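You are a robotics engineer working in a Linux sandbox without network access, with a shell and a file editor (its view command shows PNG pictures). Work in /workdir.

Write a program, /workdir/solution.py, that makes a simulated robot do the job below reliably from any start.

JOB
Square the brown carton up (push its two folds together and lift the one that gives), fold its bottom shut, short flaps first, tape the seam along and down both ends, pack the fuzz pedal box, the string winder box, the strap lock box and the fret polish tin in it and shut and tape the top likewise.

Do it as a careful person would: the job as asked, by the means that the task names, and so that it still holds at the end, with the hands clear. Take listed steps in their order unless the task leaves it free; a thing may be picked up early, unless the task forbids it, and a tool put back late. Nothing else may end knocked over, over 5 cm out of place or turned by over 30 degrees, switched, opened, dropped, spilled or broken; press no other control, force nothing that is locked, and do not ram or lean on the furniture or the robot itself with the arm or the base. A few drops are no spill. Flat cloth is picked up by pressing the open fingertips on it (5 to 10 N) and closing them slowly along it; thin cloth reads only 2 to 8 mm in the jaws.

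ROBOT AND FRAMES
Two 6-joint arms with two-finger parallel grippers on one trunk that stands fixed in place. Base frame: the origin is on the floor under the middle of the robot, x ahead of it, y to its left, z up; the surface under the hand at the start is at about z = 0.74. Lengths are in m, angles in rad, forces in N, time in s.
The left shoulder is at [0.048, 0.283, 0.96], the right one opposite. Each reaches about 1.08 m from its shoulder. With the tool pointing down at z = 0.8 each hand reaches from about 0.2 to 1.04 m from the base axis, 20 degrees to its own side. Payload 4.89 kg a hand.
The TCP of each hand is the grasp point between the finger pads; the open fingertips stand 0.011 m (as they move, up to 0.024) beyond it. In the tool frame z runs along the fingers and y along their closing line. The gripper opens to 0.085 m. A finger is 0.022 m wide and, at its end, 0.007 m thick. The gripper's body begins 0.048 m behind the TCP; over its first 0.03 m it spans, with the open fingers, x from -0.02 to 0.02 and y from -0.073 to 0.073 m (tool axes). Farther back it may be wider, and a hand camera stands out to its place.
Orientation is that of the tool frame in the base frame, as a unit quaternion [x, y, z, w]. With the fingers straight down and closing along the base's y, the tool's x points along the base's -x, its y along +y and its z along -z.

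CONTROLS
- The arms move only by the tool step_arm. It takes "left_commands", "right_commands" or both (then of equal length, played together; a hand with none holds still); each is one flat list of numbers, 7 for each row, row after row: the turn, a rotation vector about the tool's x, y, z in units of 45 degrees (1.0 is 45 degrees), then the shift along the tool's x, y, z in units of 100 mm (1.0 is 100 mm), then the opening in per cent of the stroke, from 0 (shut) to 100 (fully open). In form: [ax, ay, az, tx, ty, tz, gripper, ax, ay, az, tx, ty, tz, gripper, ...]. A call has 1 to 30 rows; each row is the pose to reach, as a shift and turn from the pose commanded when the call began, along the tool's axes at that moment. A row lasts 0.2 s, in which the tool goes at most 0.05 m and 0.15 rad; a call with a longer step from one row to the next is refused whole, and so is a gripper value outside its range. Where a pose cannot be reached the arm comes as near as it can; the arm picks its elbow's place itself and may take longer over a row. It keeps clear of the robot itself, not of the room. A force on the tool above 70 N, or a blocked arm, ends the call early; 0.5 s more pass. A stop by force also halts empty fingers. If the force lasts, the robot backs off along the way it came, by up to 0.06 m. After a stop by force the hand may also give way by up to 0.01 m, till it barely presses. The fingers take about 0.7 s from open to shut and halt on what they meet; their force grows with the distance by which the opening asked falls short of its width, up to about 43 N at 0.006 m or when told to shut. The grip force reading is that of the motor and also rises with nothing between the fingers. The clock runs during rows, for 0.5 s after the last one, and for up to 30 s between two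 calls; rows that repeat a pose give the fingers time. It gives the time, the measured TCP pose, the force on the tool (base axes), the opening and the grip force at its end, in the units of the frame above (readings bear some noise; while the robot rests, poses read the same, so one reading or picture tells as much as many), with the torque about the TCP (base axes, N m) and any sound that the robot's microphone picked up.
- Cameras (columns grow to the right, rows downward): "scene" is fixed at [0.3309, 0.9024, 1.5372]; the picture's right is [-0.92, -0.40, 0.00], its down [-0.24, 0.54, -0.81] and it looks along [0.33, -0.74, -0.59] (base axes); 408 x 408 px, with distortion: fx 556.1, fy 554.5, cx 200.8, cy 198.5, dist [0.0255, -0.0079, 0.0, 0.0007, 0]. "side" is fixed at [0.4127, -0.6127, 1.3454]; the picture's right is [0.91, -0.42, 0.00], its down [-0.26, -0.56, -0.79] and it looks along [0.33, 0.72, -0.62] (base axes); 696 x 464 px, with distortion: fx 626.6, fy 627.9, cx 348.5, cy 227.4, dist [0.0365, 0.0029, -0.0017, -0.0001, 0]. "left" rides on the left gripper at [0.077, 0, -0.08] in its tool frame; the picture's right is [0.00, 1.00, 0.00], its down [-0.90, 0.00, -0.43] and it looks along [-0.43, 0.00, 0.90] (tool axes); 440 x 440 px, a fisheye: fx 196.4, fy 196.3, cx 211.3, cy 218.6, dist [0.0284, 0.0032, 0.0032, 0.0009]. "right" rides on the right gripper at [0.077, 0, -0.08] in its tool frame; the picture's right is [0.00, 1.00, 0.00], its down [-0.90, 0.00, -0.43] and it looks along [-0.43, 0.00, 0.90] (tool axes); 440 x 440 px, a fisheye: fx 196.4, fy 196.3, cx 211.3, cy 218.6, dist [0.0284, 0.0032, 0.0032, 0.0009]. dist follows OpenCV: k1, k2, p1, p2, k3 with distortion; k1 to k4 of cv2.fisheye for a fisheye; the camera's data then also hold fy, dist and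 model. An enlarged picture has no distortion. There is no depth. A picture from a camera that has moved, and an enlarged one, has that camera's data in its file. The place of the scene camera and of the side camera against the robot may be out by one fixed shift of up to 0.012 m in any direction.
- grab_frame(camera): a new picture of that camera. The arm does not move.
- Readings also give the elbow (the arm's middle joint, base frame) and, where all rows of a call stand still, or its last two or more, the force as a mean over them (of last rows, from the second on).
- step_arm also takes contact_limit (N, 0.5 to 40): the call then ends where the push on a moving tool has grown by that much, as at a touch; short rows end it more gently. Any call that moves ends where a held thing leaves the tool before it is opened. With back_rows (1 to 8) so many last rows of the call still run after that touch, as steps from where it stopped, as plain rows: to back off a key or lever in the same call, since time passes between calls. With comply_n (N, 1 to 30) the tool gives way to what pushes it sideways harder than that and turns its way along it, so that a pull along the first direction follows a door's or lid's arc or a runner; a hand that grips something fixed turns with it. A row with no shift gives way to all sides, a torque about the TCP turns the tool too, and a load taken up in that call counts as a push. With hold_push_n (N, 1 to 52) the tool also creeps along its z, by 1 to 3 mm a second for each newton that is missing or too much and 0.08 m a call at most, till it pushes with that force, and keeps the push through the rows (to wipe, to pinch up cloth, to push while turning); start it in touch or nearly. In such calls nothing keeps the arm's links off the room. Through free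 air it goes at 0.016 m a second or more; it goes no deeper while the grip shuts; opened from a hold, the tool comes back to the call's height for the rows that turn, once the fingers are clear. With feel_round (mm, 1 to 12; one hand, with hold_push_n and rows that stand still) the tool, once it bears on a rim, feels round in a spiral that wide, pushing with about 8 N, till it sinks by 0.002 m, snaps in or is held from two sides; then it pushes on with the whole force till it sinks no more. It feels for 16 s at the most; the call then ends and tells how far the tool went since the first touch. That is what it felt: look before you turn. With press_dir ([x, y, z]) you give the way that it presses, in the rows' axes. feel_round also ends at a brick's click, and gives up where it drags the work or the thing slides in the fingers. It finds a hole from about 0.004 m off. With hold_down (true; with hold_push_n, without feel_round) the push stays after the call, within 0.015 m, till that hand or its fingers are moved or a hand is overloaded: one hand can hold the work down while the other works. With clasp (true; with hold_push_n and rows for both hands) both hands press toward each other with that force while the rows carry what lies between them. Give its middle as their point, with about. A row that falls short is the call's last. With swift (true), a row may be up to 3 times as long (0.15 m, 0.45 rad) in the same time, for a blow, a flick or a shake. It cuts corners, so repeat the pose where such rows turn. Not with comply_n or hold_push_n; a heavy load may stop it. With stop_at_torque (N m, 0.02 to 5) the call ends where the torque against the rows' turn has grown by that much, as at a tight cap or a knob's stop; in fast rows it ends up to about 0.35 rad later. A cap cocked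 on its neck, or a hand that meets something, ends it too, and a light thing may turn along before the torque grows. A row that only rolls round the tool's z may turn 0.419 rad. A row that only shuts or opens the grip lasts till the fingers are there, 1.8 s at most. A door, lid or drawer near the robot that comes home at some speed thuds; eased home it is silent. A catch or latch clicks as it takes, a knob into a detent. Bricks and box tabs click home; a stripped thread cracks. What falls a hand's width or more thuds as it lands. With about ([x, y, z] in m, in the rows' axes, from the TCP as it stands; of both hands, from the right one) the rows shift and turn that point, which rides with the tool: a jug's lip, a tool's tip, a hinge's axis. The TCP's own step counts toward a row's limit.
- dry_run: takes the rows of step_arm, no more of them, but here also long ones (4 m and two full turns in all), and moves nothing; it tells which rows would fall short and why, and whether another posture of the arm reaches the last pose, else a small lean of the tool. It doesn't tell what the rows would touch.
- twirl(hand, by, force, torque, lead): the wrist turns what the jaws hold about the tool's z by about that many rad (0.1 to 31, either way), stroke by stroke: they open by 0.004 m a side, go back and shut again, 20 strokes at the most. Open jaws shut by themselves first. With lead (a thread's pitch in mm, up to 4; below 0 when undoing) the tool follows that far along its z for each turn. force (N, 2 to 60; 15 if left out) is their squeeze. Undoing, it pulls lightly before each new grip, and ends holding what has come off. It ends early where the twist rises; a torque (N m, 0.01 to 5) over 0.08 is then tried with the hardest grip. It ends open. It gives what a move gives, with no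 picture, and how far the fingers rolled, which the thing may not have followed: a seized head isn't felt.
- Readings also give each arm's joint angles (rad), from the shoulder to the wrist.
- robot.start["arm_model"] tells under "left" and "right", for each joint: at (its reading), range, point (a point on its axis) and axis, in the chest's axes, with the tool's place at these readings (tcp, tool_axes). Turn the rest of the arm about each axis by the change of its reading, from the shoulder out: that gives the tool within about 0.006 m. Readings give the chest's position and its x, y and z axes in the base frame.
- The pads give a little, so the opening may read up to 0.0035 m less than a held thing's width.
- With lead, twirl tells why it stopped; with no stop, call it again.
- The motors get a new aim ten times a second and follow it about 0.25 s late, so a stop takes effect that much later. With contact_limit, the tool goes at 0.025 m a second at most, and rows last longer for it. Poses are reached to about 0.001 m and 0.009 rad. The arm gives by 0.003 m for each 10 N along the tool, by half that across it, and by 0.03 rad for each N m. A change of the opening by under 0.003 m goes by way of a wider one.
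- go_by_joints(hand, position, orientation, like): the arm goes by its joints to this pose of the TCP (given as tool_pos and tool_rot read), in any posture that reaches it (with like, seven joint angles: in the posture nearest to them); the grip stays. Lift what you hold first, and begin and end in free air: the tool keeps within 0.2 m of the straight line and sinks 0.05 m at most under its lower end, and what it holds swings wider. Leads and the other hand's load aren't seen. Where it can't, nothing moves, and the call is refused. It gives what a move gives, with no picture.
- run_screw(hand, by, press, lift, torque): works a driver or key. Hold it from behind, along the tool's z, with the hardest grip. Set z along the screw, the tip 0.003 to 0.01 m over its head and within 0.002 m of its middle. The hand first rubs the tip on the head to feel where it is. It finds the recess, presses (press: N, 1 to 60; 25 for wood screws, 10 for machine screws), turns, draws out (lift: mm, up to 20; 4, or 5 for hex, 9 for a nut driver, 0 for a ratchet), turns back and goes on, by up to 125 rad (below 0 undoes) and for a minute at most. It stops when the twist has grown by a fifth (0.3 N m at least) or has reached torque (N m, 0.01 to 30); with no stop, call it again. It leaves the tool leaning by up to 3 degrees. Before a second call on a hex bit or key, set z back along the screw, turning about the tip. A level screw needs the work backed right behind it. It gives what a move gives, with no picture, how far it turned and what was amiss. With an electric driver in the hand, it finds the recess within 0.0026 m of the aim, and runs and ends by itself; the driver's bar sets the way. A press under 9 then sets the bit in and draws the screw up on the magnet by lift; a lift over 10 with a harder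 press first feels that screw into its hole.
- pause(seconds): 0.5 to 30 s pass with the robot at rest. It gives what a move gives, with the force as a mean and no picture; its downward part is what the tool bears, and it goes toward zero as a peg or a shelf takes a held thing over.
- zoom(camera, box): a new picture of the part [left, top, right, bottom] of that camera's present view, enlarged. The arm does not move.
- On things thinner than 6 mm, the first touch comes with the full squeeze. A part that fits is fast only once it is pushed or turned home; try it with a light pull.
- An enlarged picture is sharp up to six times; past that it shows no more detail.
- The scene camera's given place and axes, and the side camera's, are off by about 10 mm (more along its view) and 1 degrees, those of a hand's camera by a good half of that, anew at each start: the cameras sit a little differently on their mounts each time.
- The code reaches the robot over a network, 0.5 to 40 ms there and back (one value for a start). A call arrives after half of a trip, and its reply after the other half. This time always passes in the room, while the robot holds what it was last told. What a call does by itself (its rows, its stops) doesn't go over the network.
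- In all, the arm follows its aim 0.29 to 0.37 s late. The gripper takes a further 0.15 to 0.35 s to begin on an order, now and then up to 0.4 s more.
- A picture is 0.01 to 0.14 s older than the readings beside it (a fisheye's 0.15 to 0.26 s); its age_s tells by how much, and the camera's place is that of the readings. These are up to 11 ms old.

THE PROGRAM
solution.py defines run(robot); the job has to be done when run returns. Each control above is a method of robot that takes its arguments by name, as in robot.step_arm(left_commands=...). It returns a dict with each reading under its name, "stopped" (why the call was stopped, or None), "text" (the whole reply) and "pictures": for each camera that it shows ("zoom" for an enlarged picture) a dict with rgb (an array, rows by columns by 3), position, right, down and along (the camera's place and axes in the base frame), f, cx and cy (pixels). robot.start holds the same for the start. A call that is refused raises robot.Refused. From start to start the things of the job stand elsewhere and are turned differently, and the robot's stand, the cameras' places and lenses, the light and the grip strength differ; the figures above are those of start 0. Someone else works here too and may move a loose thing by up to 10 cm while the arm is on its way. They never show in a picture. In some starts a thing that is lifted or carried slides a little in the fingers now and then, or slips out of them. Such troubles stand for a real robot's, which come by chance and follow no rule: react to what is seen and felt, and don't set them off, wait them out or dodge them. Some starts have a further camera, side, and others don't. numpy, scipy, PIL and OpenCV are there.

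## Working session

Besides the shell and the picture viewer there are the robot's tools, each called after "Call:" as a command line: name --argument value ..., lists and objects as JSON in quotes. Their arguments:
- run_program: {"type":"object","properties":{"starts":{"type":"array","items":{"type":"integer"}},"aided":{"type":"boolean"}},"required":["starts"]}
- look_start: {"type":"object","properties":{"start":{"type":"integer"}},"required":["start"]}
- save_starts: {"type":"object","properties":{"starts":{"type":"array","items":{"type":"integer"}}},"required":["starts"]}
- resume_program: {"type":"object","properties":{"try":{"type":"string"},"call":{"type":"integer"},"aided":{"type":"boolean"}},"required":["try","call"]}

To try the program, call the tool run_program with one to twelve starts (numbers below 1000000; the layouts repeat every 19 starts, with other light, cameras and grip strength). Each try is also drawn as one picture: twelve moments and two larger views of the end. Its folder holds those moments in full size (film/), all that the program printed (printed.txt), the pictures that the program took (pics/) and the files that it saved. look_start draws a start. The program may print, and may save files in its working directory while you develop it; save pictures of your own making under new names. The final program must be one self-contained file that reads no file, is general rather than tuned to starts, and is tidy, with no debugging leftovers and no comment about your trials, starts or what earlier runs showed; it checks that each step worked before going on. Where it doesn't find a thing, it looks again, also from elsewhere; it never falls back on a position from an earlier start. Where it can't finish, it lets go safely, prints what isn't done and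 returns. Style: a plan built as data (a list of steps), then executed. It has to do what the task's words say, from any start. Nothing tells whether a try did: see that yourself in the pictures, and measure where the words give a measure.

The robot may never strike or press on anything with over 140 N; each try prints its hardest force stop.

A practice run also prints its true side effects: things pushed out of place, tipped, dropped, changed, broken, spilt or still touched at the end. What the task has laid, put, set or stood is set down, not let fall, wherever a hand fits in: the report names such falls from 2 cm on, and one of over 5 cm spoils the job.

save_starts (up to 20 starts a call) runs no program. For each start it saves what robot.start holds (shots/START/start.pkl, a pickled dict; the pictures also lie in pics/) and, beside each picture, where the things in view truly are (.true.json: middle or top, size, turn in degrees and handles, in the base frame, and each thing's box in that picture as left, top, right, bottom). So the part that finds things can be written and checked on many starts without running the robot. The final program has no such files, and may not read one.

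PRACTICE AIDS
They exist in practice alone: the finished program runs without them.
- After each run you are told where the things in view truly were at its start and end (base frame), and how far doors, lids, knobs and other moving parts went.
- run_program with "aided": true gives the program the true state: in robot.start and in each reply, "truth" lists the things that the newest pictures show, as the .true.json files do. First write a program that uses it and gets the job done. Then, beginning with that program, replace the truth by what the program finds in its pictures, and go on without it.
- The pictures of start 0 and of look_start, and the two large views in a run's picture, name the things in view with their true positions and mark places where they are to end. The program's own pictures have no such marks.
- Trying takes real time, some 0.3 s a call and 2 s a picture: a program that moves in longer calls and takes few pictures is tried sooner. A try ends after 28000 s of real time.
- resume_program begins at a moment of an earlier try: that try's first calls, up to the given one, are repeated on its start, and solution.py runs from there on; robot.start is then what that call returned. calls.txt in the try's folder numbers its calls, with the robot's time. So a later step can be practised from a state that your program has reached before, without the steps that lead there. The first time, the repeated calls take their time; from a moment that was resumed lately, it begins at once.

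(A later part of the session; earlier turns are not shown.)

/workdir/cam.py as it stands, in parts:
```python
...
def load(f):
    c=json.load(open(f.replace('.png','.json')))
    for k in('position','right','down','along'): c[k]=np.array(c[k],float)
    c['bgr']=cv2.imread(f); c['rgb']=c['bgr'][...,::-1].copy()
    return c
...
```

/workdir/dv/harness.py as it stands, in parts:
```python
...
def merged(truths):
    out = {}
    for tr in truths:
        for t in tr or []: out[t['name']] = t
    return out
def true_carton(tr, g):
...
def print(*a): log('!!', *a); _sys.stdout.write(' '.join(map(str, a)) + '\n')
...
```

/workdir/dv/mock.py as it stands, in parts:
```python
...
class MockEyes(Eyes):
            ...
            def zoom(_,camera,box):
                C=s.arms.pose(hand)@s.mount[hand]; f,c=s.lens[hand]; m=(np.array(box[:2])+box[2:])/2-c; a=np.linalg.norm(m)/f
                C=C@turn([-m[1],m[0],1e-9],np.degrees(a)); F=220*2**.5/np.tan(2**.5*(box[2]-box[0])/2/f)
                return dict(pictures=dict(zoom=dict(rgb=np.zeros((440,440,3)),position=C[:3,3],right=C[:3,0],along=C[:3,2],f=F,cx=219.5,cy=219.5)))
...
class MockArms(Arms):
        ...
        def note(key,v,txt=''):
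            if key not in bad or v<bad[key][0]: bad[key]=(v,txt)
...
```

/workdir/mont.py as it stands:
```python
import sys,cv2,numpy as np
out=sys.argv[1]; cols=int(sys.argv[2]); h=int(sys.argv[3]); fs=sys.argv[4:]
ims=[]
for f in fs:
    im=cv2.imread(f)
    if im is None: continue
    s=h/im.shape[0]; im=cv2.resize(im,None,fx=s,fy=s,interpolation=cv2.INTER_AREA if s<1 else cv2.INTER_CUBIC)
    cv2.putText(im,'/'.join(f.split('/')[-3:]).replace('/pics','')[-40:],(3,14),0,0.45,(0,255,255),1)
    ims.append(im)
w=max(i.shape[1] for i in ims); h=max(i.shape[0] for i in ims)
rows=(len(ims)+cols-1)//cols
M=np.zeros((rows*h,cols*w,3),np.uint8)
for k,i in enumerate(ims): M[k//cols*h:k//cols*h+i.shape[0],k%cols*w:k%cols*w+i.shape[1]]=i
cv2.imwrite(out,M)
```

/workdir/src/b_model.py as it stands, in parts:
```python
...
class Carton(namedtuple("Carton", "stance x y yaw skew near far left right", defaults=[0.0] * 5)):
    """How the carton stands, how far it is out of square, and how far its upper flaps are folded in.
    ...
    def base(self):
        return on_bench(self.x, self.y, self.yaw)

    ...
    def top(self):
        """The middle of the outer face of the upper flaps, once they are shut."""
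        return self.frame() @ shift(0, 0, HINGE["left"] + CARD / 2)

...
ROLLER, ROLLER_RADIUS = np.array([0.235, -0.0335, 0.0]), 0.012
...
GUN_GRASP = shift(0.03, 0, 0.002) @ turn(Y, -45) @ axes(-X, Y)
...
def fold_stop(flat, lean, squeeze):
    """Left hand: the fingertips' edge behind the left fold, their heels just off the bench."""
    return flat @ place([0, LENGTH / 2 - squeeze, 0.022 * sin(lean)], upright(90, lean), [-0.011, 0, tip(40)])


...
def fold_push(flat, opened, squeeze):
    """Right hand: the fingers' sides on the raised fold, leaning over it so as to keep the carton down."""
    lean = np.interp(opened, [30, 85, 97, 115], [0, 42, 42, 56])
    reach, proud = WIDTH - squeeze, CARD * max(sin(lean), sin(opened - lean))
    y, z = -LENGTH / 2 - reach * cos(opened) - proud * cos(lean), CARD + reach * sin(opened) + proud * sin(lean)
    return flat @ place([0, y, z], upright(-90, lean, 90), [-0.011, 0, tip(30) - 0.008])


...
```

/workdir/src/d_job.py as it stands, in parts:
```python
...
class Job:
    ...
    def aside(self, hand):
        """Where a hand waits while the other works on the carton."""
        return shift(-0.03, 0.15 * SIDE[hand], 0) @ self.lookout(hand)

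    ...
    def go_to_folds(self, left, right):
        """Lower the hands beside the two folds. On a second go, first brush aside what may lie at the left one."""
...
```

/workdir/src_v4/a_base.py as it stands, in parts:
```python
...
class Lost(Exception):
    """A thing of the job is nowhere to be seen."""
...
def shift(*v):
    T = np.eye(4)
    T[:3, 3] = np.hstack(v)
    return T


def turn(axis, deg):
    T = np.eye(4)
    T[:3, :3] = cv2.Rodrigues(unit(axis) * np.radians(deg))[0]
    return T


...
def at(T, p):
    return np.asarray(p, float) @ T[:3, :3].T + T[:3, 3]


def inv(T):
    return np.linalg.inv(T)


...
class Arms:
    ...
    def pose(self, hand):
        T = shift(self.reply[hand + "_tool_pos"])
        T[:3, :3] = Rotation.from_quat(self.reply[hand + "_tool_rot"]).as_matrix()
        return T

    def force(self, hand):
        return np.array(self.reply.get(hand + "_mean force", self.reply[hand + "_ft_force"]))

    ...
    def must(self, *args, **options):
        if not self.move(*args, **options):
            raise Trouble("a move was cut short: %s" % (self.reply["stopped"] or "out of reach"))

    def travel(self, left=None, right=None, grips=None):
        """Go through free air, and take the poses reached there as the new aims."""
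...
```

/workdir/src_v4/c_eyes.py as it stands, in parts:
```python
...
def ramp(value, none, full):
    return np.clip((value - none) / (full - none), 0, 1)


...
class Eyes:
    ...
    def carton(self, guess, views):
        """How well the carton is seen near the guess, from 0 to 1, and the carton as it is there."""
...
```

```bash
cd /workdir; ls runs/064_start390/pics; cd runs/064_start390/pics; python3 /workdir/mont.py /workdir/v/a.png 3 480 $(ls *.png | grep -v '^000' | head -6)
```

```text
158_left.json
158_left.png
159_zoom.json
159_zoom.png
160_right.json
160_right.png
161_zoom.json
161_zoom.png
162_scene.json
162_scene.png
163_side.json
163_side.png
```

View /workdir/v/a.png

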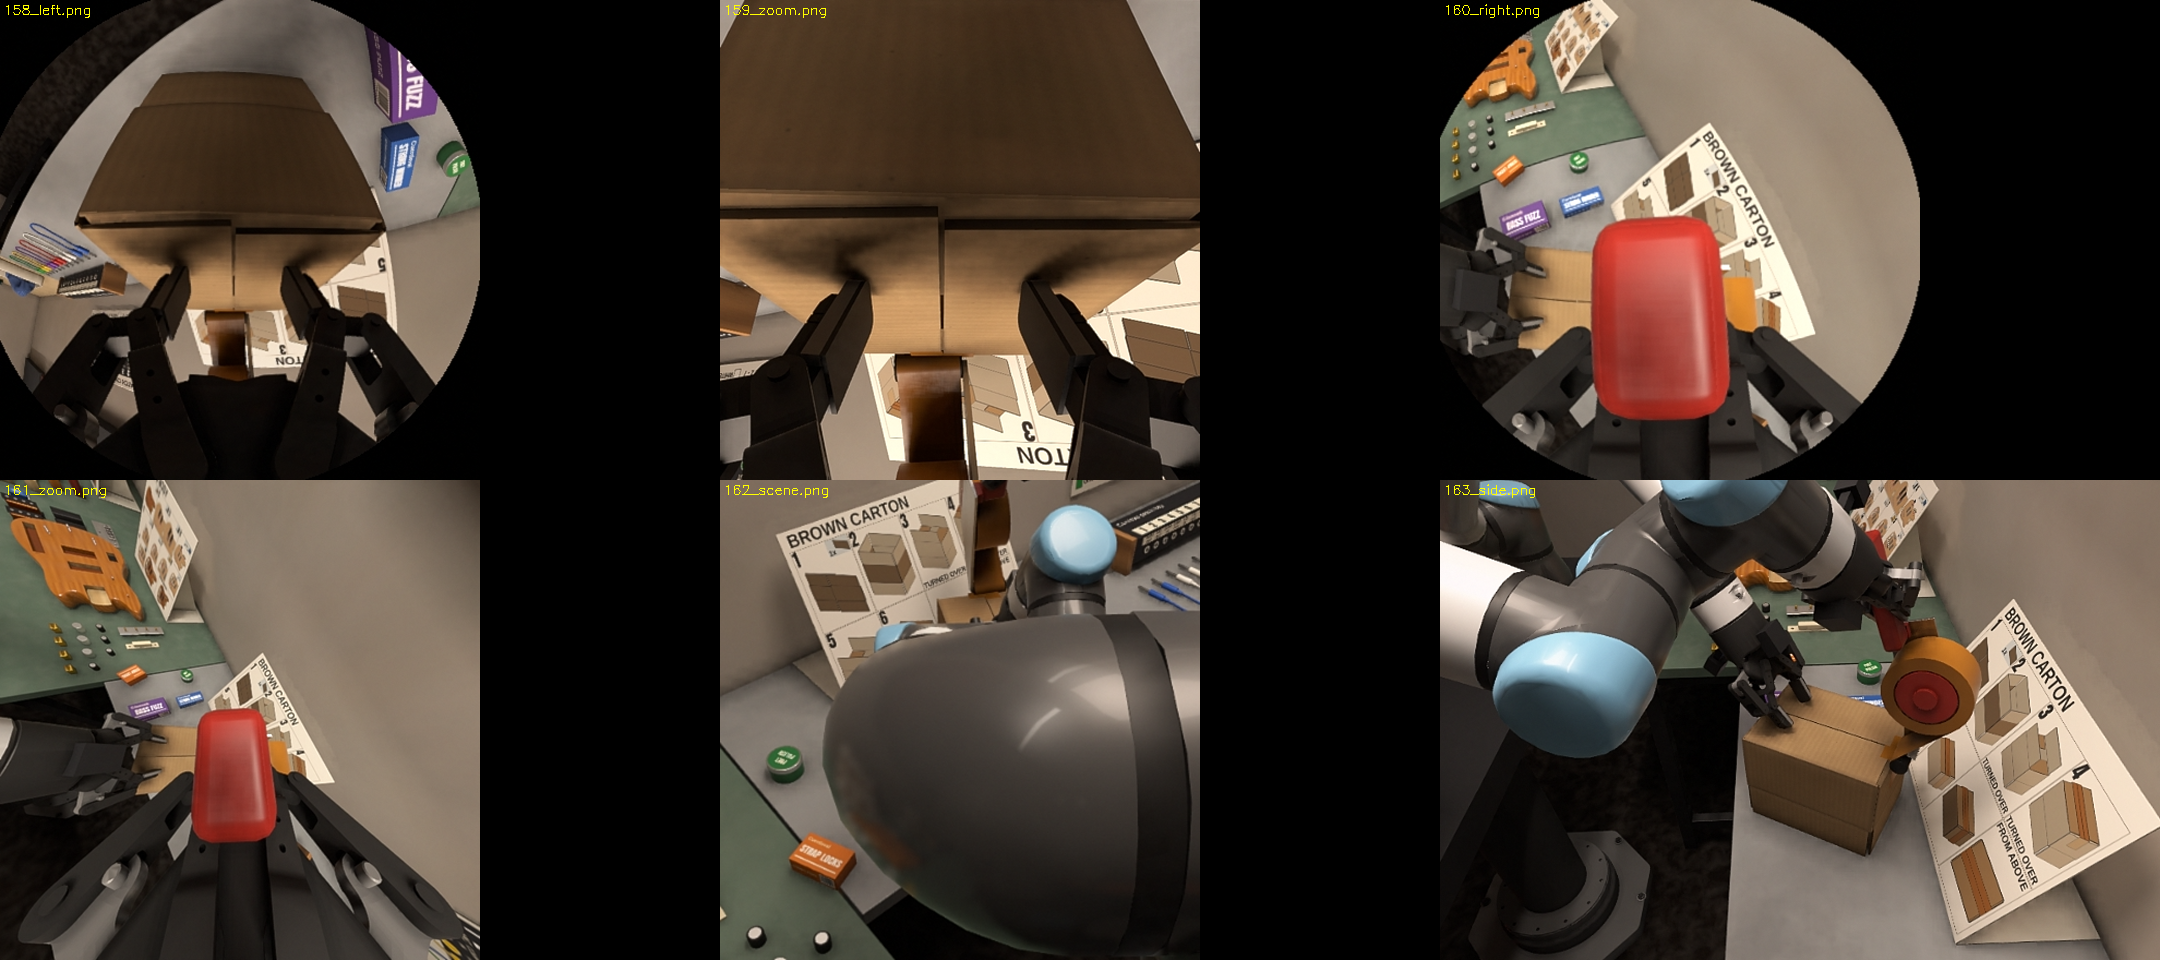

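```bash
cd /workdir; cat > solution.py <<'E'
def run(robot):
    robot.zoom(camera='side',box=[400,220,510,330])
    robot.zoom(camera='left',box=[170,250,250,330])
E
cat > /tmp/t.py <<'E'
exec(open('/workdir/src/a_base.py').read()+open('/workdir/src/b_model.py').read())
np.set_printoptions(precision=4,suppress=True)
T=shift(0.7544,-0.2465,1.128); T[:3,:3]=Rotation.from_quat([0.756,0.523,0.391,-0.039]).as_matrix()
G=T@inv(GUN_GRASP)
print('handle',at(inv(G),[0.748,-0.241,1.147]),'centre',at(inv(G),[0.793,-0.268,1.068]))
print(at(G,ROLLER), at(T@inv(GUN_GRASP@turn(Y,-2.8)),ROLLER))
import pickle
st=pickle.load(open('/workdir/runs/063_start390/state_11.pkl','rb')); print(st['job']['carton'])
c=Carton(*st['job']['carton']); print(at(inv(c.top()),[[0.794,-0.265,0.861],[0.614,-0.169,0.861],[0.763,-0.247,.908],[0.684,-0.248,0.912],[0.723,-0.187,0.912]]))
E
python3 /tmp/t.py
```

```text
handle [ 0.0093 -0.0011  0.0012] centre [ 0.1016  0.0204 -0.0008]
[ 0.7864 -0.2721  0.9244] [ 0.7913 -0.2633  0.9243]
('flaps', np.float64(0.7044135136801447), np.float64(-0.21675048280574694), np.float64(-28.283929727570335), np.float64(2.3692360414182936), np.float64(88.0), np.float64(88.0), np.float64(62.69139863237497), np.float64(44.20244703577125))
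[[ 0.1018 -0.     -0.0527]
 [-0.1022 -0.0008 -0.0527]
 [ 0.0659  0.0011 -0.0057]
 [-0.0032 -0.0372 -0.0017]
 [ 0.0023  0.035  -0.0017]]
```

Call:
resume_program --try "063_start390" --call 123

```text
start 390: the program ran to its end; ended at 391 s after 2 calls; force stops 0; side effects: gear carton back bottom is still touched; gear carton front bottom is still touched; carton gun is still touched; picture: runs/065_start390/film.png
truly, at the start (base frame, m): brown carton middle [0.713, -0.18, 0.742], turned -90.0 degrees; fuzz pedal box middle [0.65, -0.01, 0.761], turned 0.0 degrees; brown carton inside top [0.668, -0.18, 0.813], turned -90.0 degrees; string winder box middle [0.79, -0.01, 0.755], turned 0.0 degrees; strap lock box middle [0.639, 0.146, 0.753], turned -157.0 degrees; fret polish tin middle [0.819, 0.099, 0.755], turned 24.0 degrees; brown carton back bottom flap middle [0.627, -0.32, 0.751], turned to 0.0 degrees (shut 90.0, open 0.0); brown carton right bottom flap middle [0.631, -0.35, 0.744], turned to -0.0 degrees (shut 90.0, open 0.0); bass knob middle [0.546, 0.205, 0.749], turned -90.0 degrees; bridge saddle middle [0.49, 0.205, 0.749], turned -90.0 degrees; bridge thumb nut middle [0.546, 0.26, 0.75], turned -90.0 degrees; bridge saddle middle [0.49, 0.26, 0.749], turned -90.0 degrees; brown carton back wall middle [0.713, -0.32, 0.751], turned to 178.0 degrees (shut 90.0, open 0.0); bass knob middle [0.602, 0.26, 0.749], turned -90.0 degrees; brown carton right wall middle [0.713, -0.35, 0.744], turned to 2.0 degrees (shut 90.0, open 0.0); bridge thumb nut middle [0.546, 0.315, 0.75], turned -90.0 degrees
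truly, at the end (base frame, m): brown carton middle [0.667, -0.279, 0.861], turned -28.0 degrees; fuzz pedal box middle [0.65, -0.01, 0.761], turned 0.0 degrees; brown carton inside top [0.701, -0.216, 0.906], turned -28.0 degrees; string winder box middle [0.79, -0.01, 0.755], turned 0.0 degrees; strap lock box middle [0.639, 0.146, 0.753], turned -157.0 degrees; fret polish tin middle [0.819, 0.099, 0.755], turned 24.0 degrees; brown carton left bottom flap middle [0.645, -0.188, 0.908], turned to 90.0 degrees (shut 90.0, open 0.0); brown carton front bottom flap middle [0.684, -0.248, 0.912], turned to 90.3 degrees (shut 90.0, open 0.0); brown carton back bottom flap middle [0.723, -0.187, 0.912], turned to 90.3 degrees (shut 90.0, open 0.0); brown carton left wall middle [0.614, -0.169, 0.861], turned to 87.4 degrees (shut 90.0, open 0.0); red tape gun middle [0.793, -0.268, 1.068], turned -34.0 degrees; brown carton back wall middle [0.74, -0.156, 0.861], turned to 92.6 degrees (shut 90.0, open 0.0); brown carton right bottom flap middle [0.763, -0.247, 0.908], turned to 90.0 degrees (shut 90.0, open 0.0); brown carton left top flap middle [0.614, -0.169, 0.779], turned to -0.0 degrees (shut 90.0, open 0.0); brown carton right wall middle [0.794, -0.265, 0.861], turned to 87.4 degrees (shut 90.0, open 0.0); brown carton front top flap middle [0.668, -0.278, 0.775], turned to 1.9 degrees (shut 90.0, open 0.0)
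truly, parts that move: brown carton back bottom flap turns from 90 (shut) to 0 (open) degrees: 0 at the start, 0 to 90.3 on the way, 90.3 at the end; brown carton right bottom flap turns from 90 (shut) to 0 (open) degrees: -0 at the start, -0 to 90 on the way, 90 at the end; brown carton back wall turns from 90 (shut) to 0 (open) degrees: 178 at the start, 92.6 to 178 on the way, 92.6 at the end; brown carton right wall turns from 90 (shut) to 0 (open) degrees: 2 at the start, 2 to 87.4 on the way, 87.4 at the end; brown carton left bottom flap turns from 90 (shut) to 0 (open) degrees: 90 at the start, 90 to 90 on the way, 90 at the end; brown carton front bottom flap turns from 90 (shut) to 0 (open) degrees: 90.3 at the start, 90.3 to 90.3 on the way, 90.3 at the end; brown carton left wall turns from 90 (shut) to 0 (open) degrees: 87.4 at the start, 87.4 to 87.4 on the way, 87.4 at the end; brown carton left top flap turns from 90 (shut) to 0 (open) degrees: -0 at the start, -0 to -0 on the way, -0 at the end
```

```bash
cd /workdir/runs/065_start390/pics; python3 /workdir/mont.py /workdir/v/a.png 2 560 $(ls *zoom.png | head -2)
```

```text
(no output)
```

View /workdir/v/a.png

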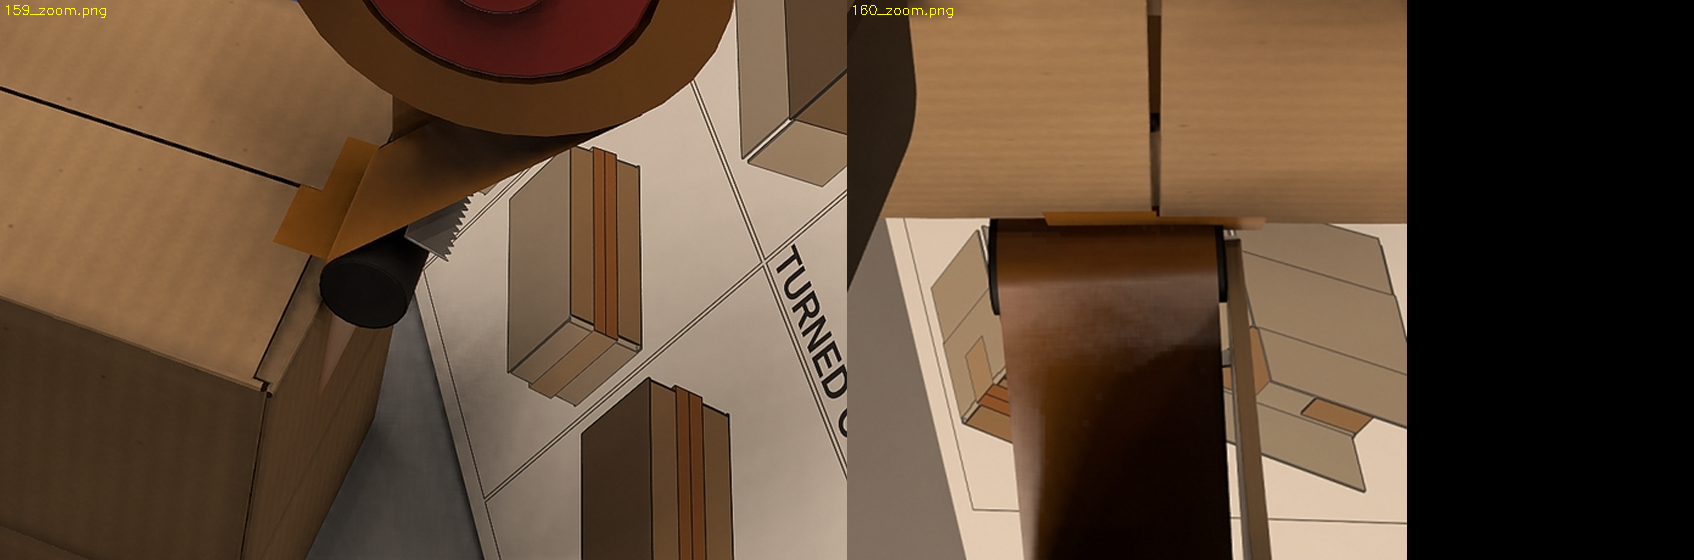

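```bash
cd /workdir; awk '/== 2 /,/== end/' runs/063_start394/log.txt | cut -c1-220 | head -50; for d in runs/063* runs/055* runs/058*; do echo $d $(awk '/== 4 /,/== 5 /' $d/log.txt | grep -E "raise_" | head -3 | sed -E 's/\[[0-9]+\] raise_:[0-9]+//; s/ g[0-9]+//g' | tr '\n' '|'); done
```

```text
== 2 slide the flat carton into the clear (84 s)
[23] draw_c:144 l(854,-71,792) F(0.2,-0.0,-0.2) g0 r(812,-277,792) F(0.2,0.0,-0.4) g0
[24] draw_c:146 l(856,-70,774) F(0.0,0.7,1.4) g0
    >> touch
[25] draw_c:148 l(856,-70,774) F(-1.7,-2.1,4.5) g0
[26] draw_c:146 r(812,-277,776) F(0.4,-0.7,1.0) g0
    >> touch
[27] draw_c:148 r(812,-277,776) F(1.1,1.7,4.6) g0
[28] draw_c:149 l(770,-86,775) F(0.9,-0.1,1.9) g0 r(774,-297,776) F(1.4,1.5,5.6) g0
[29] inspec:68 l(749,-46,908) F(-0.1,0.0,0.1) g0 r(750,-369,905) F(0.0,0.1,0.0) g0
   SEEN 0.94 side 777,-136 y-0.9 s87.8 f(0,0,0,0)  err(-0.5,+0.4) y-0.1 s+0.0 true f(-0,0,0,0) rms0.6 tilt0 l
== 3 push its folds together and lift the one that gives (118 s)
[32] go_to_:163 l(780,-13,813) F(0.2,0.0,0.2) g34 r(771,-402,820) F(0.1,-0.0,0.1) g26
[33] go_to_:164 l(778,-15,765) F(0.1,0.1,0.2) g34 r(774,-401,769) F(0.4,0.3,0.0) g26
[34] part_l:171 l(779,-22,764) F(2.1,7.9,1.2) g34 r(774,-372,836) F(0.0,-8.8,2.1) g26
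[35] part_l:171 l(779,-22,764) F(2.1,8.0,0.9) g34 r(774,-372,836) F(0.1,-8.9,2.8) g26
[36] part_l:174 l(778,-14,765) F(0.6,-0.5,0.4) g34 r(773,-401,801) F(0.2,-0.2,-0.1) g26
[37] inspec:68 l(750,-43,938) F(-0.1,0.0,0.0) g34 r(751,-364,938) F(-0.2,0.0,0.0) g26
   SEEN 0.89 side 777,-137 y-0.9 s75.1 f(0,0,0,0)  err(-0.6,+0.5) y-0.1 s-0.1 true f(-0,0,0,0) rms0.6 tilt0 l
== 4 square the carton up (165 s)
[40] go_to_:163 l(779,-7,815) F(0.1,-0.0,0.2) g34 r(772,-396,847) F(-0.2,0.1,-0.3) g26
[41] go_to_:164 l(779,-7,766) F(0.3,-0.2,0.8) g34 r(773,-396,797) F(-0.2,0.1,-0.0) g26
[42] raise_:188 l(780,-33,768) F(0.1,9.1,5.7) g34 r(775,-272,902) F(-0.1,-3.5,9.2) g26
[43] raise_:188 l(780,-32,766) F(-0.7,13.6,-0.2) g34 r(775,-246,898) F(-0.8,-13.2,8.7) g26
[44] raise_:193 l(719,188,937) F(-0.2,0.7,0.3) g34
[45] raise_:198 r(775,-162,859) F(0.0,0.1,0.2) g26
[46] raise_:198 r(775,-162,859) F(-0.1,-0.1,-0.1) g26
      [140.2, 39.8, 39.8]
[47] raise_:200 r(774,-303,908) F(0.4,0.2,-0.4) g26
[48] inspec:68 l(753,2,1040) F(-0.1,0.2,0.0) g34 r(750,-320,1041) F(-0.2,0.4,0.3) g26
[49] inspec:68 l(753,2,1040) F(-0.1,-0.2,-0.1) g34 r(750,-320,1041) F(-0.2,0.1,0.0) g26
   SEEN 0.87 side 779,-81 y-1.2 s49.4 f(0,0,0,0)  err(-0.3,+1.0) y-0.1 s-0.7 true f(-0,0,0,0) rms0.6 tilt0 l
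[52] inspec:68 l(676,-34,1126) F(-0.2,0.2,0.2) g34 r(677,-280,1126) F(-0.1,0.1,0.1) g26
   SEEN 0.90 side 779,-81 y-1.2 s49.4 f(0,0,0,0)  err(-0.2,+0.3) y-0.1 s-0.7 true f(-0,0,0,0) rms0.6 tilt0 l
[55] go_to_:161 l(780,6,822) F(-0.0,0.0,-0.2) g38
[56] go_to_:162 l(781,29,805) F(-0.1,0.2,0.6) g38
[57] go_to_:162 l(780,6,822) F(0.4,-0.5,-0.6) g38
[58] go_to_:163 l(782,47,814) F(0.2,0.1,-0.1) g34 r(776,-308,907) F(0.0,-0.2,0.2) g26
[59] go_to_:164 l(781,48,766) F(-0.1,0.1,0.3) g34 r(773,-308,860) F(0.1,0.2,-0.4) g26
[60] raise_:188 l(779,10,767) F(1.1,2.0,4.6) g34 r(774,-195,895) F(-0.2,0.1,0.3) g26
[61] raise_:193 l(722,258,992) F(-0.0,0.2,0.1) g34
[62] raise_:198 r(776,-114,858) F(0.2,-0.2,-0.1) g26
[63] raise_:198 r(776,-114,858) F(-0.1,0.0,0.1) g26
      [30.1, 149.9, 30.1]
[64] raise_:200 r(773,-255,909) F(-0.1,-0.2,-0.5) g26
[65] inspec:68 l(752,49,1041) F(-0.1,-0.2,0.0) g34 r(752,-273,1042) F(0.0,0.0,0.0) g26
[66] inspec:68 l(752,49,1041) F(0.1,-0.1,-0.1) g34 r(752,-273,1041) F(0.2,0.3,0.2) g26
   SEEN 0.93 side 779,-103 y-1.0 s59.6 f(0,0,0,0)  err(-0.1,+0.6) y-0.2 s-0.0 true f(-0,0,0,0) rms0.6 tilt0 l
[69] inspec:68 l(679,14,1125) F(-0.3,-0.0,0.0) g34 r(679,-235,1127) F(-0.0,-0.0,0.0) g26
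   SEEN 0.91 side 779,-103 y-0.9 s60.0 f(0,0,0,0)  err(-0.1,+0.5) y-0.0 s+0.4 true f(-0,0,0,0) rms0.6 tilt0 l
runs/063_start381 l(779,-11,766) F(0.3,5.9,2.6) r(779,-236,901) F(-0.1,-1.6,5.3)| l(779,-9,766) F(-0.5,11.2,2.2) r(780,-223,900) F(-3.8,-12.3,11.2)| l(726,216,935) F(-0.2,0.1,-0.1)|
runs/063_start383 l(669,-8,768) F(0.0,11.1,4.1) r(662,-247,903) F(0.6,-4.1,12.5)| l(668,-8,766) F(0.4,14.0,-1.3) r(663,-221,900) F(1.8,-12.9,9.8)| l(609,214,934) F(0.1,0.5,0.0)|
runs/063_start384 l(625,-36,768) F(0.1,12.2,7.0) r(624,-268,903) F(0.3,-3.3,12.4)| l(624,-36,766) F(-0.0,13.9,0.3) r(623,-249,900) F(0.2,-12.4,15.1)| l(569,184,938) F(-0.1,0.2,0.2)|
runs/063_start386 l(731,-57,767) F(-0.2,9.0,5.9) r(728,-297,903) F(0.1,-3.5,8.6)| l(731,-57,766) F(-0.8,12.9,2.0) r(728,-271,899) F(-2.1,-13.3,9.6)| l(673,163,936) F(-0.2,0.2,-0.2)|
runs/063_start387 l(633,39,768) F(-0.2,13.3,7.0) r(630,-201,903) F(-0.7,-4.2,14.5)| l(632,38,766) F(0.6,14.7,-0.4) r(631,-175,900) F(-2.4,-12.9,14.5)| l(577,259,937) F(-0.2,-0.1,-0.1)|
runs/063_start390 l(623,-113,768) F(0.6,11.3,4.1) r(620,-351,902) F(-0.8,-3.8,11.0)| l(622,-112,766) F(0.1,15.2,0.1) r(620,-325,900) F(-1.9,-13.8,15.1)| l(566,106,936) F(-0.0,0.4,0.1)|
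runs/063_start392 l(677,-155,766) F(-0.3,9.1,5.4) r(674,-394,904) F(-0.9,-3.2,8.4)| l(677,-154,766) F(-1.3,14.4,4.9) r(674,-368,902) F(2.2,-11.1,10.7)| l(623,65,934) F(-0.0,0.3,0.2)|
runs/063_start393 l(782,-108,768) F(-0.1,10.3,3.8) r(780,-343,905) F(-0.8,-4.2,11.9)| l(782,-109,766) F(-1.1,10.3,1.0) r(780,-324,901) F(0.5,-9.6,10.1)| l(726,111,936) F(-0.3,0.3,0.0)|
runs/063_start394 l(780,-33,768) F(0.1,9.1,5.7) r(775,-272,902) F(-0.1,-3.5,9.2)| l(780,-32,766) F(-0.7,13.6,-0.2) r(775,-246,898) F(-0.8,-13.2,8.7)| l(719,188,937) F(-0.2,0.7,0.3)|
runs/063_start397 l(715,-191,766) F(0.7,7.8,3.9) r(713,-429,902) F(0.2,-3.3,10.5)| l(715,-190,766) F(-1.3,12.7,2.1) r(714,-403,900) F(1.9,-12.7,13.9)| l(659,31,935) F(-0.5,0.4,0.3)|
runs/055_start22 l(678,-8,768) F(0.5,12.4,7.7) r(677,-248,903) F(-0.3,-3.8,12.4)| l(677,-9,766) F(-0.4,13.1,1.2) r(677,-221,901) F(-1.1,-12.7,14.9)| l(621,211,934) F(-0.3,0.4,0.2)|
runs/055_start26 l(634,47,768) F(0.2,10.9,7.9) r(633,-191,902) F(-0.2,-3.1,9.4)| l(634,48,765) F(-0.0,15.6,-0.1) r(633,-165,898) F(-3.5,-14.2,11.3)| l(576,267,936) F(-0.3,0.1,0.0)|
runs/055_start30 l(690,-44,766) F(0.5,7.9,3.7) r(686,-284,902) F(-0.4,-3.6,11.1)| l(689,-43,766) F(-0.5,13.2,1.1) r(687,-258,899) F(-1.2,-12.9,9.9)| l(634,176,935) F(-0.1,0.0,-0.3)|
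runs/055_start38
runs/055_start42 l(620,-32,766) F(-0.1,8.0,4.2) r(620,-270,902) F(-0.2,-2.2,8.1)| l(621,-30,766) F(-0.3,13.5,0.8) r(619,-244,898) F(-0.8,-12.9,10.8)| l(563,189,933) F(-0.4,0.3,0.5)|
runs/055_start44 l(731,-56,769) F(0.0,10.7,6.0) r(732,-295,902) F(0.9,-4.7,10.3)| l(731,-56,766) F(-0.4,15.3,0.7) r(732,-270,898) F(-1.4,-13.9,9.4)| l(676,165,935) F(-0.1,0.3,0.3)|
runs/055_start46 l(675,-138,767) F(0.4,9.4,5.2) r(671,-377,902) F(-0.9,-3.1,8.6)| l(675,-137,766) F(0.8,13.4,2.1) r(671,-351,899) F(-2.0,-13.3,8.8)| l(616,83,936) F(-0.3,0.4,-0.1)|
runs/055_start48 l(641,-107,766) F(-0.4,7.1,3.5) r(637,-345,900) F(0.6,-3.2,6.8)| l(641,-105,766) F(-0.8,13.9,1.2) r(637,-320,898) F(-0.9,-13.8,9.3)| l(582,114,936) F(-0.3,0.7,0.1)|
runs/055_start51 l(772,-117,766) F(0.6,6.4,4.3) r(769,-350,900) F(0.0,-3.4,7.7)| l(772,-116,766) F(-1.6,11.9,2.9) r(769,-330,899) F(1.5,-12.4,8.3)| l(713,106,934) F(-0.1,0.3,0.1)|
runs/055_start52 l(771,-36,768) F(1.0,10.3,4.5) r(768,-275,902) F(-0.7,-3.2,10.9)| l(771,-36,766) F(-0.0,13.0,-0.2) r(768,-250,899) F(-2.1,-12.0,10.5)| l(713,183,936) F(-0.4,0.2,-0.2)|
runs/058_start191 l(787,-12,766) F(0.8,4.4,3.4) r(785,-236,900) F(1.9,-1.2,4.7)| l(788,-9,766) F(-0.4,12.5,1.8) r(786,-223,898) F(-3.2,-12.6,8.9)| l(732,213,934) F(-0.1,0.1,0.0)|
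runs/058_start202 l(672,-153,767) F(0.3,9.3,4.6) r(672,-392,902) F(-1.7,-4.2,12.5)| l(672,-153,766) F(-0.5,14.1,1.4) r(672,-366,899) F(-2.0,-13.9,11.7)| l(616,66,935) F(-0.1,0.6,-0.1)|
```

View /workdir/runs/063_start394/film.png

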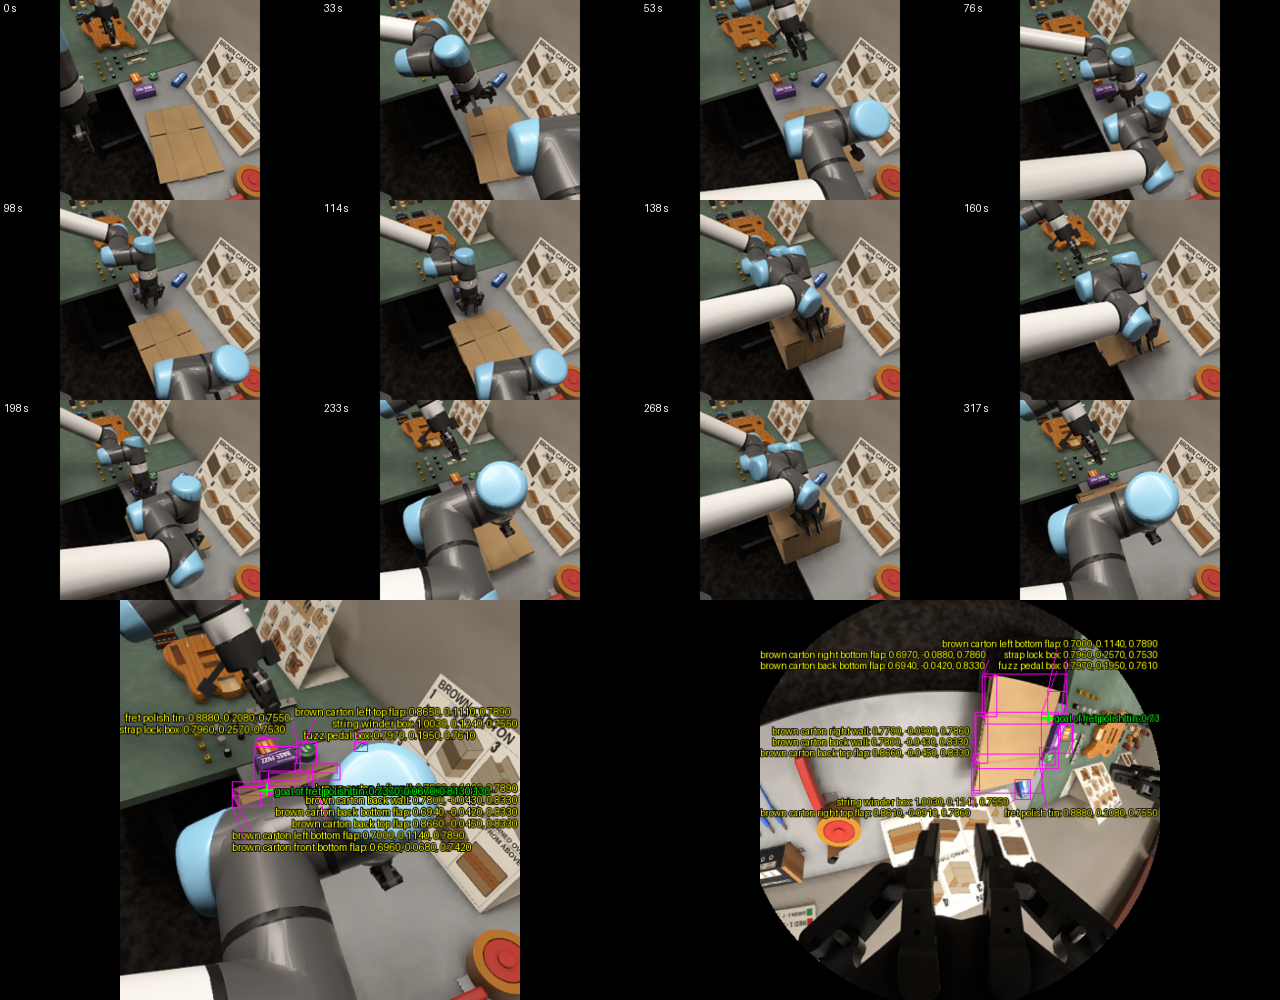

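```bash
cd /workdir; cat > /tmp/x2.py <<'E'

def _tr(job, tag):
    tr = merged([job.arms.reply.get('truth')]); c = true_carton(tr, job.carton._replace(skew=0)); a=job.arms
    note(tag, c and fc(c)[:32], true_carton.note[:14] if c else '', 'L', fm(a.force('left'),1), 'R', fm(a.force('right'),1), fm(a.pose('right')[:3,3]*1e3))
def _raise(self):
    arms, flat, rest = self.arms, self.carton.base(), 90 - self.carton.skew
    self.go_to_folds(fold_stop(flat, 24, -0.01), fold_push(flat, rest, -0.012))
    room = np.clip(self.lane - 0.02 - self.carton.y, -0.03, 0)
    slid = {a: flat @ shift(0, room * ramp(a, rest + 15, rest + 55), 0) for a in np.linspace(rest, 97, 12)}
    for a, F in slid.items():
        arms.must(left=fold_stop(F, 24, np.interp(a, [25, 70], [0.003, -0.002])), right=fold_push(F, a, np.interp(a, [80, 97], [0.004, 0.008])), speed=0.04); _tr(self, round(a))
    flat, rest = slid[97], 97
    clear = shift(0, 0.012, 0.004) @ arms.aim["left"]
    arms.must(left=clear, rest=2); _tr(self,'clear')
    arms.travel(left=[shift(0, 0.02, 0.06) @ clear, shift(0, 0.08, 0) @ self.aside("left")]); _tr(self,'gone')
    for a in np.linspace(rest, OVERBEND + self.attempt, 10):
        arms.must(right=fold_push(flat, a, 0.008), speed=0.04); _tr(self, round(a))
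    raise Lost('stop')
_PLAN[4] = (_PLAN[4][0], _raise, _PLAN[4][2])
Job.let_go = lambda s: None
E
X=/tmp/x2.py ./mk 4 063_start394 4; awk '/== 4 /,/== end/' runs/063_start394/log.txt | cut -c1-200 | tail -32 | grep -E "raise_|SEEN|\[[0-9.]+, "
```

```text
resume 063_start394 call 39
[62] raise_:198 r(776,-114,858) F(0.2,-0.2,-0.1) g26
[63] raise_:198 r(776,-114,858) F(-0.1,0.0,0.1) g26
      [30.1, 149.9, 30.1]
[64] raise_:200 r(773,-255,909) F(-0.1,-0.2,-0.5) g26
   SEEN 0.93 side 779,-103 y-1.0 s59.6 f(0,0,0,0)  err(-0.1,+0.6) y-0.2 s-0.0 true f(-0,0,0,0) rms0.6 tilt0 l
   SEEN 0.91 side 779,-103 y-0.9 s60.0 f(0,0,0,0)  err(-0.1,+0.5) y-0.0 s+0.4 true f(-0,0,0,0) rms0.6 tilt0 l
[77] raise_:188 l(780,-7,766) F(-0.8,15.1,1.0) g34 r(776,-221,897) F(-1.1,-14.6,8.5) g26
[78] raise_:193 l(721,226,970) F(-0.3,0.1,0.5) g34
[79] raise_:198 r(777,-132,855) F(-0.2,-2.0,1.8) g26
[80] raise_:198 r(777,-132,855) F(-0.1,-1.6,1.7) g26
      [38.6, 141.4, 38.6]
[81] raise_:200 r(774,-274,907) F(0.4,-0.8,-0.3) g26
   SEEN 0.90 side 781,66 y-0.9 s51.4 f(0,0,0,0)  err(-0.8,-0.2) y+0.2 s+0.2 true f(-0,0,0,0) rms0.5 tilt0 l
   SEEN 0.28 side 781,-80 y0.4 s-86.4 f(0,0,0,0)  err(+0.5,-43.5) y-0.0 s-38.7 true f(-0,0,0,0) rms43.0 tilt0 
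   SEEN 0.23 side 785,12 y-3.2 s-15.9 f(0,0,0,0)  err(+2.7,-54.2) y-2.1 s-67.1 true f(-0,0,0,0) rms0.5 tilt0 l
```

Call:
resume_program --try "063_start394" --call 39 --aided true

```text
start 394: the program ran to its end; ended at 165 s after 26 calls; force stops 0; side effects: gear carton right is still touched; picture: runs/066_start394/film.png
truly, at the start (base frame, m): brown carton middle [0.848, -0.121, 0.742], turned -103.0 degrees; fuzz pedal box middle [0.797, 0.113, 0.761], turned 174.0 degrees; brown carton inside top [0.804, -0.111, 0.813], turned -103.0 degrees; string winder box middle [1.003, 0.124, 0.755], turned -149.0 degrees; strap lock box middle [0.796, 0.23, 0.753], turned -90.0 degrees; fret polish tin middle [0.888, 0.208, 0.755], turned -77.0 degrees; bass knob middle [0.696, 0.305, 0.749], turned -90.0 degrees; bridge thumb nut middle [0.696, 0.36, 0.75], turned -90.0 degrees; bridge saddle middle [0.64, 0.305, 0.749], turned -90.0 degrees; bass knob middle [0.752, 0.36, 0.749], turned -90.0 degrees; bridge saddle middle [0.64, 0.36, 0.749], turned -90.0 degrees; bridge thumb nut middle [0.696, 0.415, 0.75], turned -90.0 degrees; bass knob middle [0.752, 0.415, 0.749], turned -90.0 degrees; bridge saddle middle [0.64, 0.415, 0.749], turned -90.0 degrees; thumb rest middle [0.86, 0.385, 0.749], turned 0.0 degrees; bridge thumb nut middle [0.696, 0.47, 0.75], turned -90.0 degrees
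truly, at the end (base frame, m): brown carton middle [0.779, -0.133, 0.742], turned -91.0 degrees; fuzz pedal box middle [0.797, 0.113, 0.761], turned 174.0 degrees; brown carton inside top [0.734, -0.133, 0.813], turned -91.0 degrees; string winder box middle [1.003, 0.124, 0.755], turned -149.0 degrees; strap lock box middle [0.796, 0.23, 0.753], turned -90.0 degrees; fret polish tin middle [0.888, 0.208, 0.755], turned -77.0 degrees; brown carton right wall middle [0.778, -0.191, 0.8], turned to 128.5 degrees (shut 90.0, open 0.0); brown carton right bottom flap middle [0.696, -0.19, 0.799], turned to -0.0 degrees (shut 90.0, open 0.0); brown carton right top flap middle [0.86, -0.192, 0.799], turned to -0.0 degrees (shut 90.0, open 0.0); brown carton back wall middle [0.78, -0.046, 0.855], turned to 51.5 degrees (shut 90.0, open 0.0); brown carton back bottom flap middle [0.693, -0.045, 0.855], turned to 0.0 degrees (shut 90.0, open 0.0); brown carton back top flap middle [0.866, -0.047, 0.855], turned to 0.0 degrees (shut 90.0, open 0.0); brown carton front bottom flap middle [0.692, -0.132, 0.742], turned to 0.1 degrees (shut 90.0, open 0.0); brown carton front top flap middle [0.865, -0.134, 0.742], turned to 0.1 degrees (shut 90.0, open 0.0); brown carton left wall middle [0.78, 0.012, 0.797], turned to 128.5 degrees (shut 90.0, open 0.0); brown carton left bottom flap middle [0.698, 0.013, 0.797], turned to 0.0 degrees (shut 90.0, open 0.0)
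truly, parts that move: brown carton back bottom flap turns from 90 (shut) to 0 (open) degrees: 0 at the start, 0 to 0 on the way, 0 at the end; brown carton right bottom flap turns from 90 (shut) to 0 (open) degrees: -0 at the start, -0 to -0 on the way, -0 at the end; brown carton back wall turns from 90 (shut) to 0 (open) degrees: 178 at the start, 51.5 to 178 on the way, 51.5 at the end; brown carton right wall turns from 90 (shut) to 0 (open) degrees: 2 at the start, 2 to 128.5 on the way, 128.5 at the end; brown carton right top flap turns from 90 (shut) to 0 (open) degrees: -0 at the start, -0 to -0 on the way, -0 at the end; brown carton left wall turns from 90 (shut) to 0 (open) degrees: 2 at the start, 2 to 128.5 on the way, 128.5 at the end; brown carton left bottom flap turns from 90 (shut) to 0 (open) degrees: 0 at the start, 0 to 0 on the way, 0 at the end; brown carton back top flap turns from 90 (shut) to 0 (open) degrees: 0 at the start, 0 to 0 on the way, 0 at the end
Stopped at 'square the carton up': stop.
Not done: square the carton up.
```

```bash
cd /workdir; grep -v '^\[' runs/066*/log.txt | cut -c1-200
```

```text
== 4 square the carton up (188 s)
      15 side 777,-134 y-0.8 s75.6 f(-0,0 rms0.5 tilt0 l L (0.0,3.7,2.6) R (-0.6,-3.2,0.8) (772,-381,794)
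      22 side 777,-134 y-0.6 s68.4 f(-0,0 rms0.6 tilt0 l L (0.8,4.6,4.1) R (0.8,-5.0,1.7) (773,-376,810)
      30 side 778,-134 y-0.7 s60.7 f(-0,0 rms0.5 tilt0 l L (-0.6,5.3,3.8) R (-1.4,-4.1,-0.2) (773,-369,827)
      37 side 778,-137 y-0.7 s54.5 f(-0,0 rms0.6 tilt0 l L (0.4,6.8,5.0) R (-0.7,-3.4,0.5) (773,-362,842)
      45 side 778,-140 y-0.6 s46.8 f(-0,0 rms0.5 tilt0 l L (0.1,6.7,5.3) R (0.3,-3.3,0.8) (774,-352,856)
      52 side 777,-144 y-0.7 s39.8 f(-0,0 rms0.5 tilt0 l L (0.5,7.8,7.4) R (-0.2,-5.8,1.7) (774,-341,869)
      60 side 777,-148 y-0.5 s32.0 f(-0,0 rms0.5 tilt0 l L (0.7,6.7,5.6) R (-0.4,-4.9,3.2) (774,-328,881)
      67 side 778,-152 y-0.6 s24.6 f(-0,0 rms0.5 tilt0 l L (0.1,7.7,4.6) R (-1.1,-3.9,4.4) (774,-314,890)
      75 side 778,-154 y-0.4 s16.9 f(-0,0 rms0.4 tilt0 l L (0.4,8.0,5.1) R (-1.8,-4.3,8.0) (775,-296,897)
      82 side 778,-154 y-0.5 s8.6 f(-0,0, rms0.5 tilt0 l L (1.1,8.8,4.4) R (0.2,-2.8,8.0) (775,-276,902)
      90 side 777,-158 y-0.6 s-1.4 f(-0,0 rms0.6 tilt0 l L (1.6,4.8,2.5) R (0.7,-1.0,3.7) (775,-258,899)
      97 side 777,-158 y-0.7 s-5.9 f(-0,0 rms0.8 tilt0 l L (-0.2,12.9,1.4) R (-3.3,-12.3,10.1) (775,-247,898)
      clear side 777,-157 y-0.7 s-7.4 f(-0,0 rms2.7 tilt1 l L (-0.0,2.8,-1.7) R (0.1,-3.3,7.0) (775,-243,898)
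      gone side 777,-143 y-0.7 s-3.6 f(-0,0 rms0.5 tilt0 l L (-0.3,0.5,0.1) R (-0.1,-0.7,1.7) (774,-242,896)
      97 side 777,-143 y-0.7 s-3.6 f(-0,0 rms0.5 tilt0 l L (-0.0,0.2,0.0) R (0.0,-0.9,2.3) (774,-242,896)
      101 side 778,-135 y-0.9 s-4.8 f(-0,0 rms0.5 tilt0 l L (-0.2,-0.5,0.1) R (0.1,-0.3,3.8) (776,-230,895)
      105 side 778,-134 y-0.8 s-9.0 f(-0,0 rms0.6 tilt0 l L (-1.1,0.1,-0.5) R (0.6,-0.5,3.6) (776,-221,892)
      109 side 778,-134 y-0.7 s-13.3 f(-0, rms0.5 tilt0 l L (0.1,0.6,0.4) R (0.6,-0.7,3.1) (776,-211,889)
      113 side 778,-133 y-0.6 s-17.8 f(-0, rms0.6 tilt0 l L (0.1,0.7,0.8) R (-0.6,-1.4,3.1) (776,-201,886)
      118 side 778,-133 y-0.6 s-22.5 f(-0, rms0.6 tilt0 l L (-0.6,-0.2,-0.5) R (0.3,0.0,3.3) (776,-192,882)
      122 side 778,-133 y-0.6 s-26.5 f(-0, rms0.5 tilt0 l L (0.7,-0.3,0.5) R (0.1,-1.4,1.3) (775,-184,877)
      126 side 779,-133 y-0.5 s-30.6 f(-0, rms0.6 tilt0 l L (1.2,0.9,0.1) R (-0.2,-0.1,2.2) (775,-176,871)
      130 side 779,-133 y-0.5 s-34.5 f(-0, rms0.5 tilt0 l L (-0.1,-1.0,0.2) R (0.1,-0.4,1.3) (776,-168,866)
      134 side 779,-133 y-0.5 s-38.6 f(-0, rms0.6 tilt0 l L (0.1,-0.2,0.1) R (-0.2,0.0,1.7) (775,-162,860)
!! Stopped at 'square the carton up': stop.
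!! Not done: square the carton up.
== end (288 s)
```

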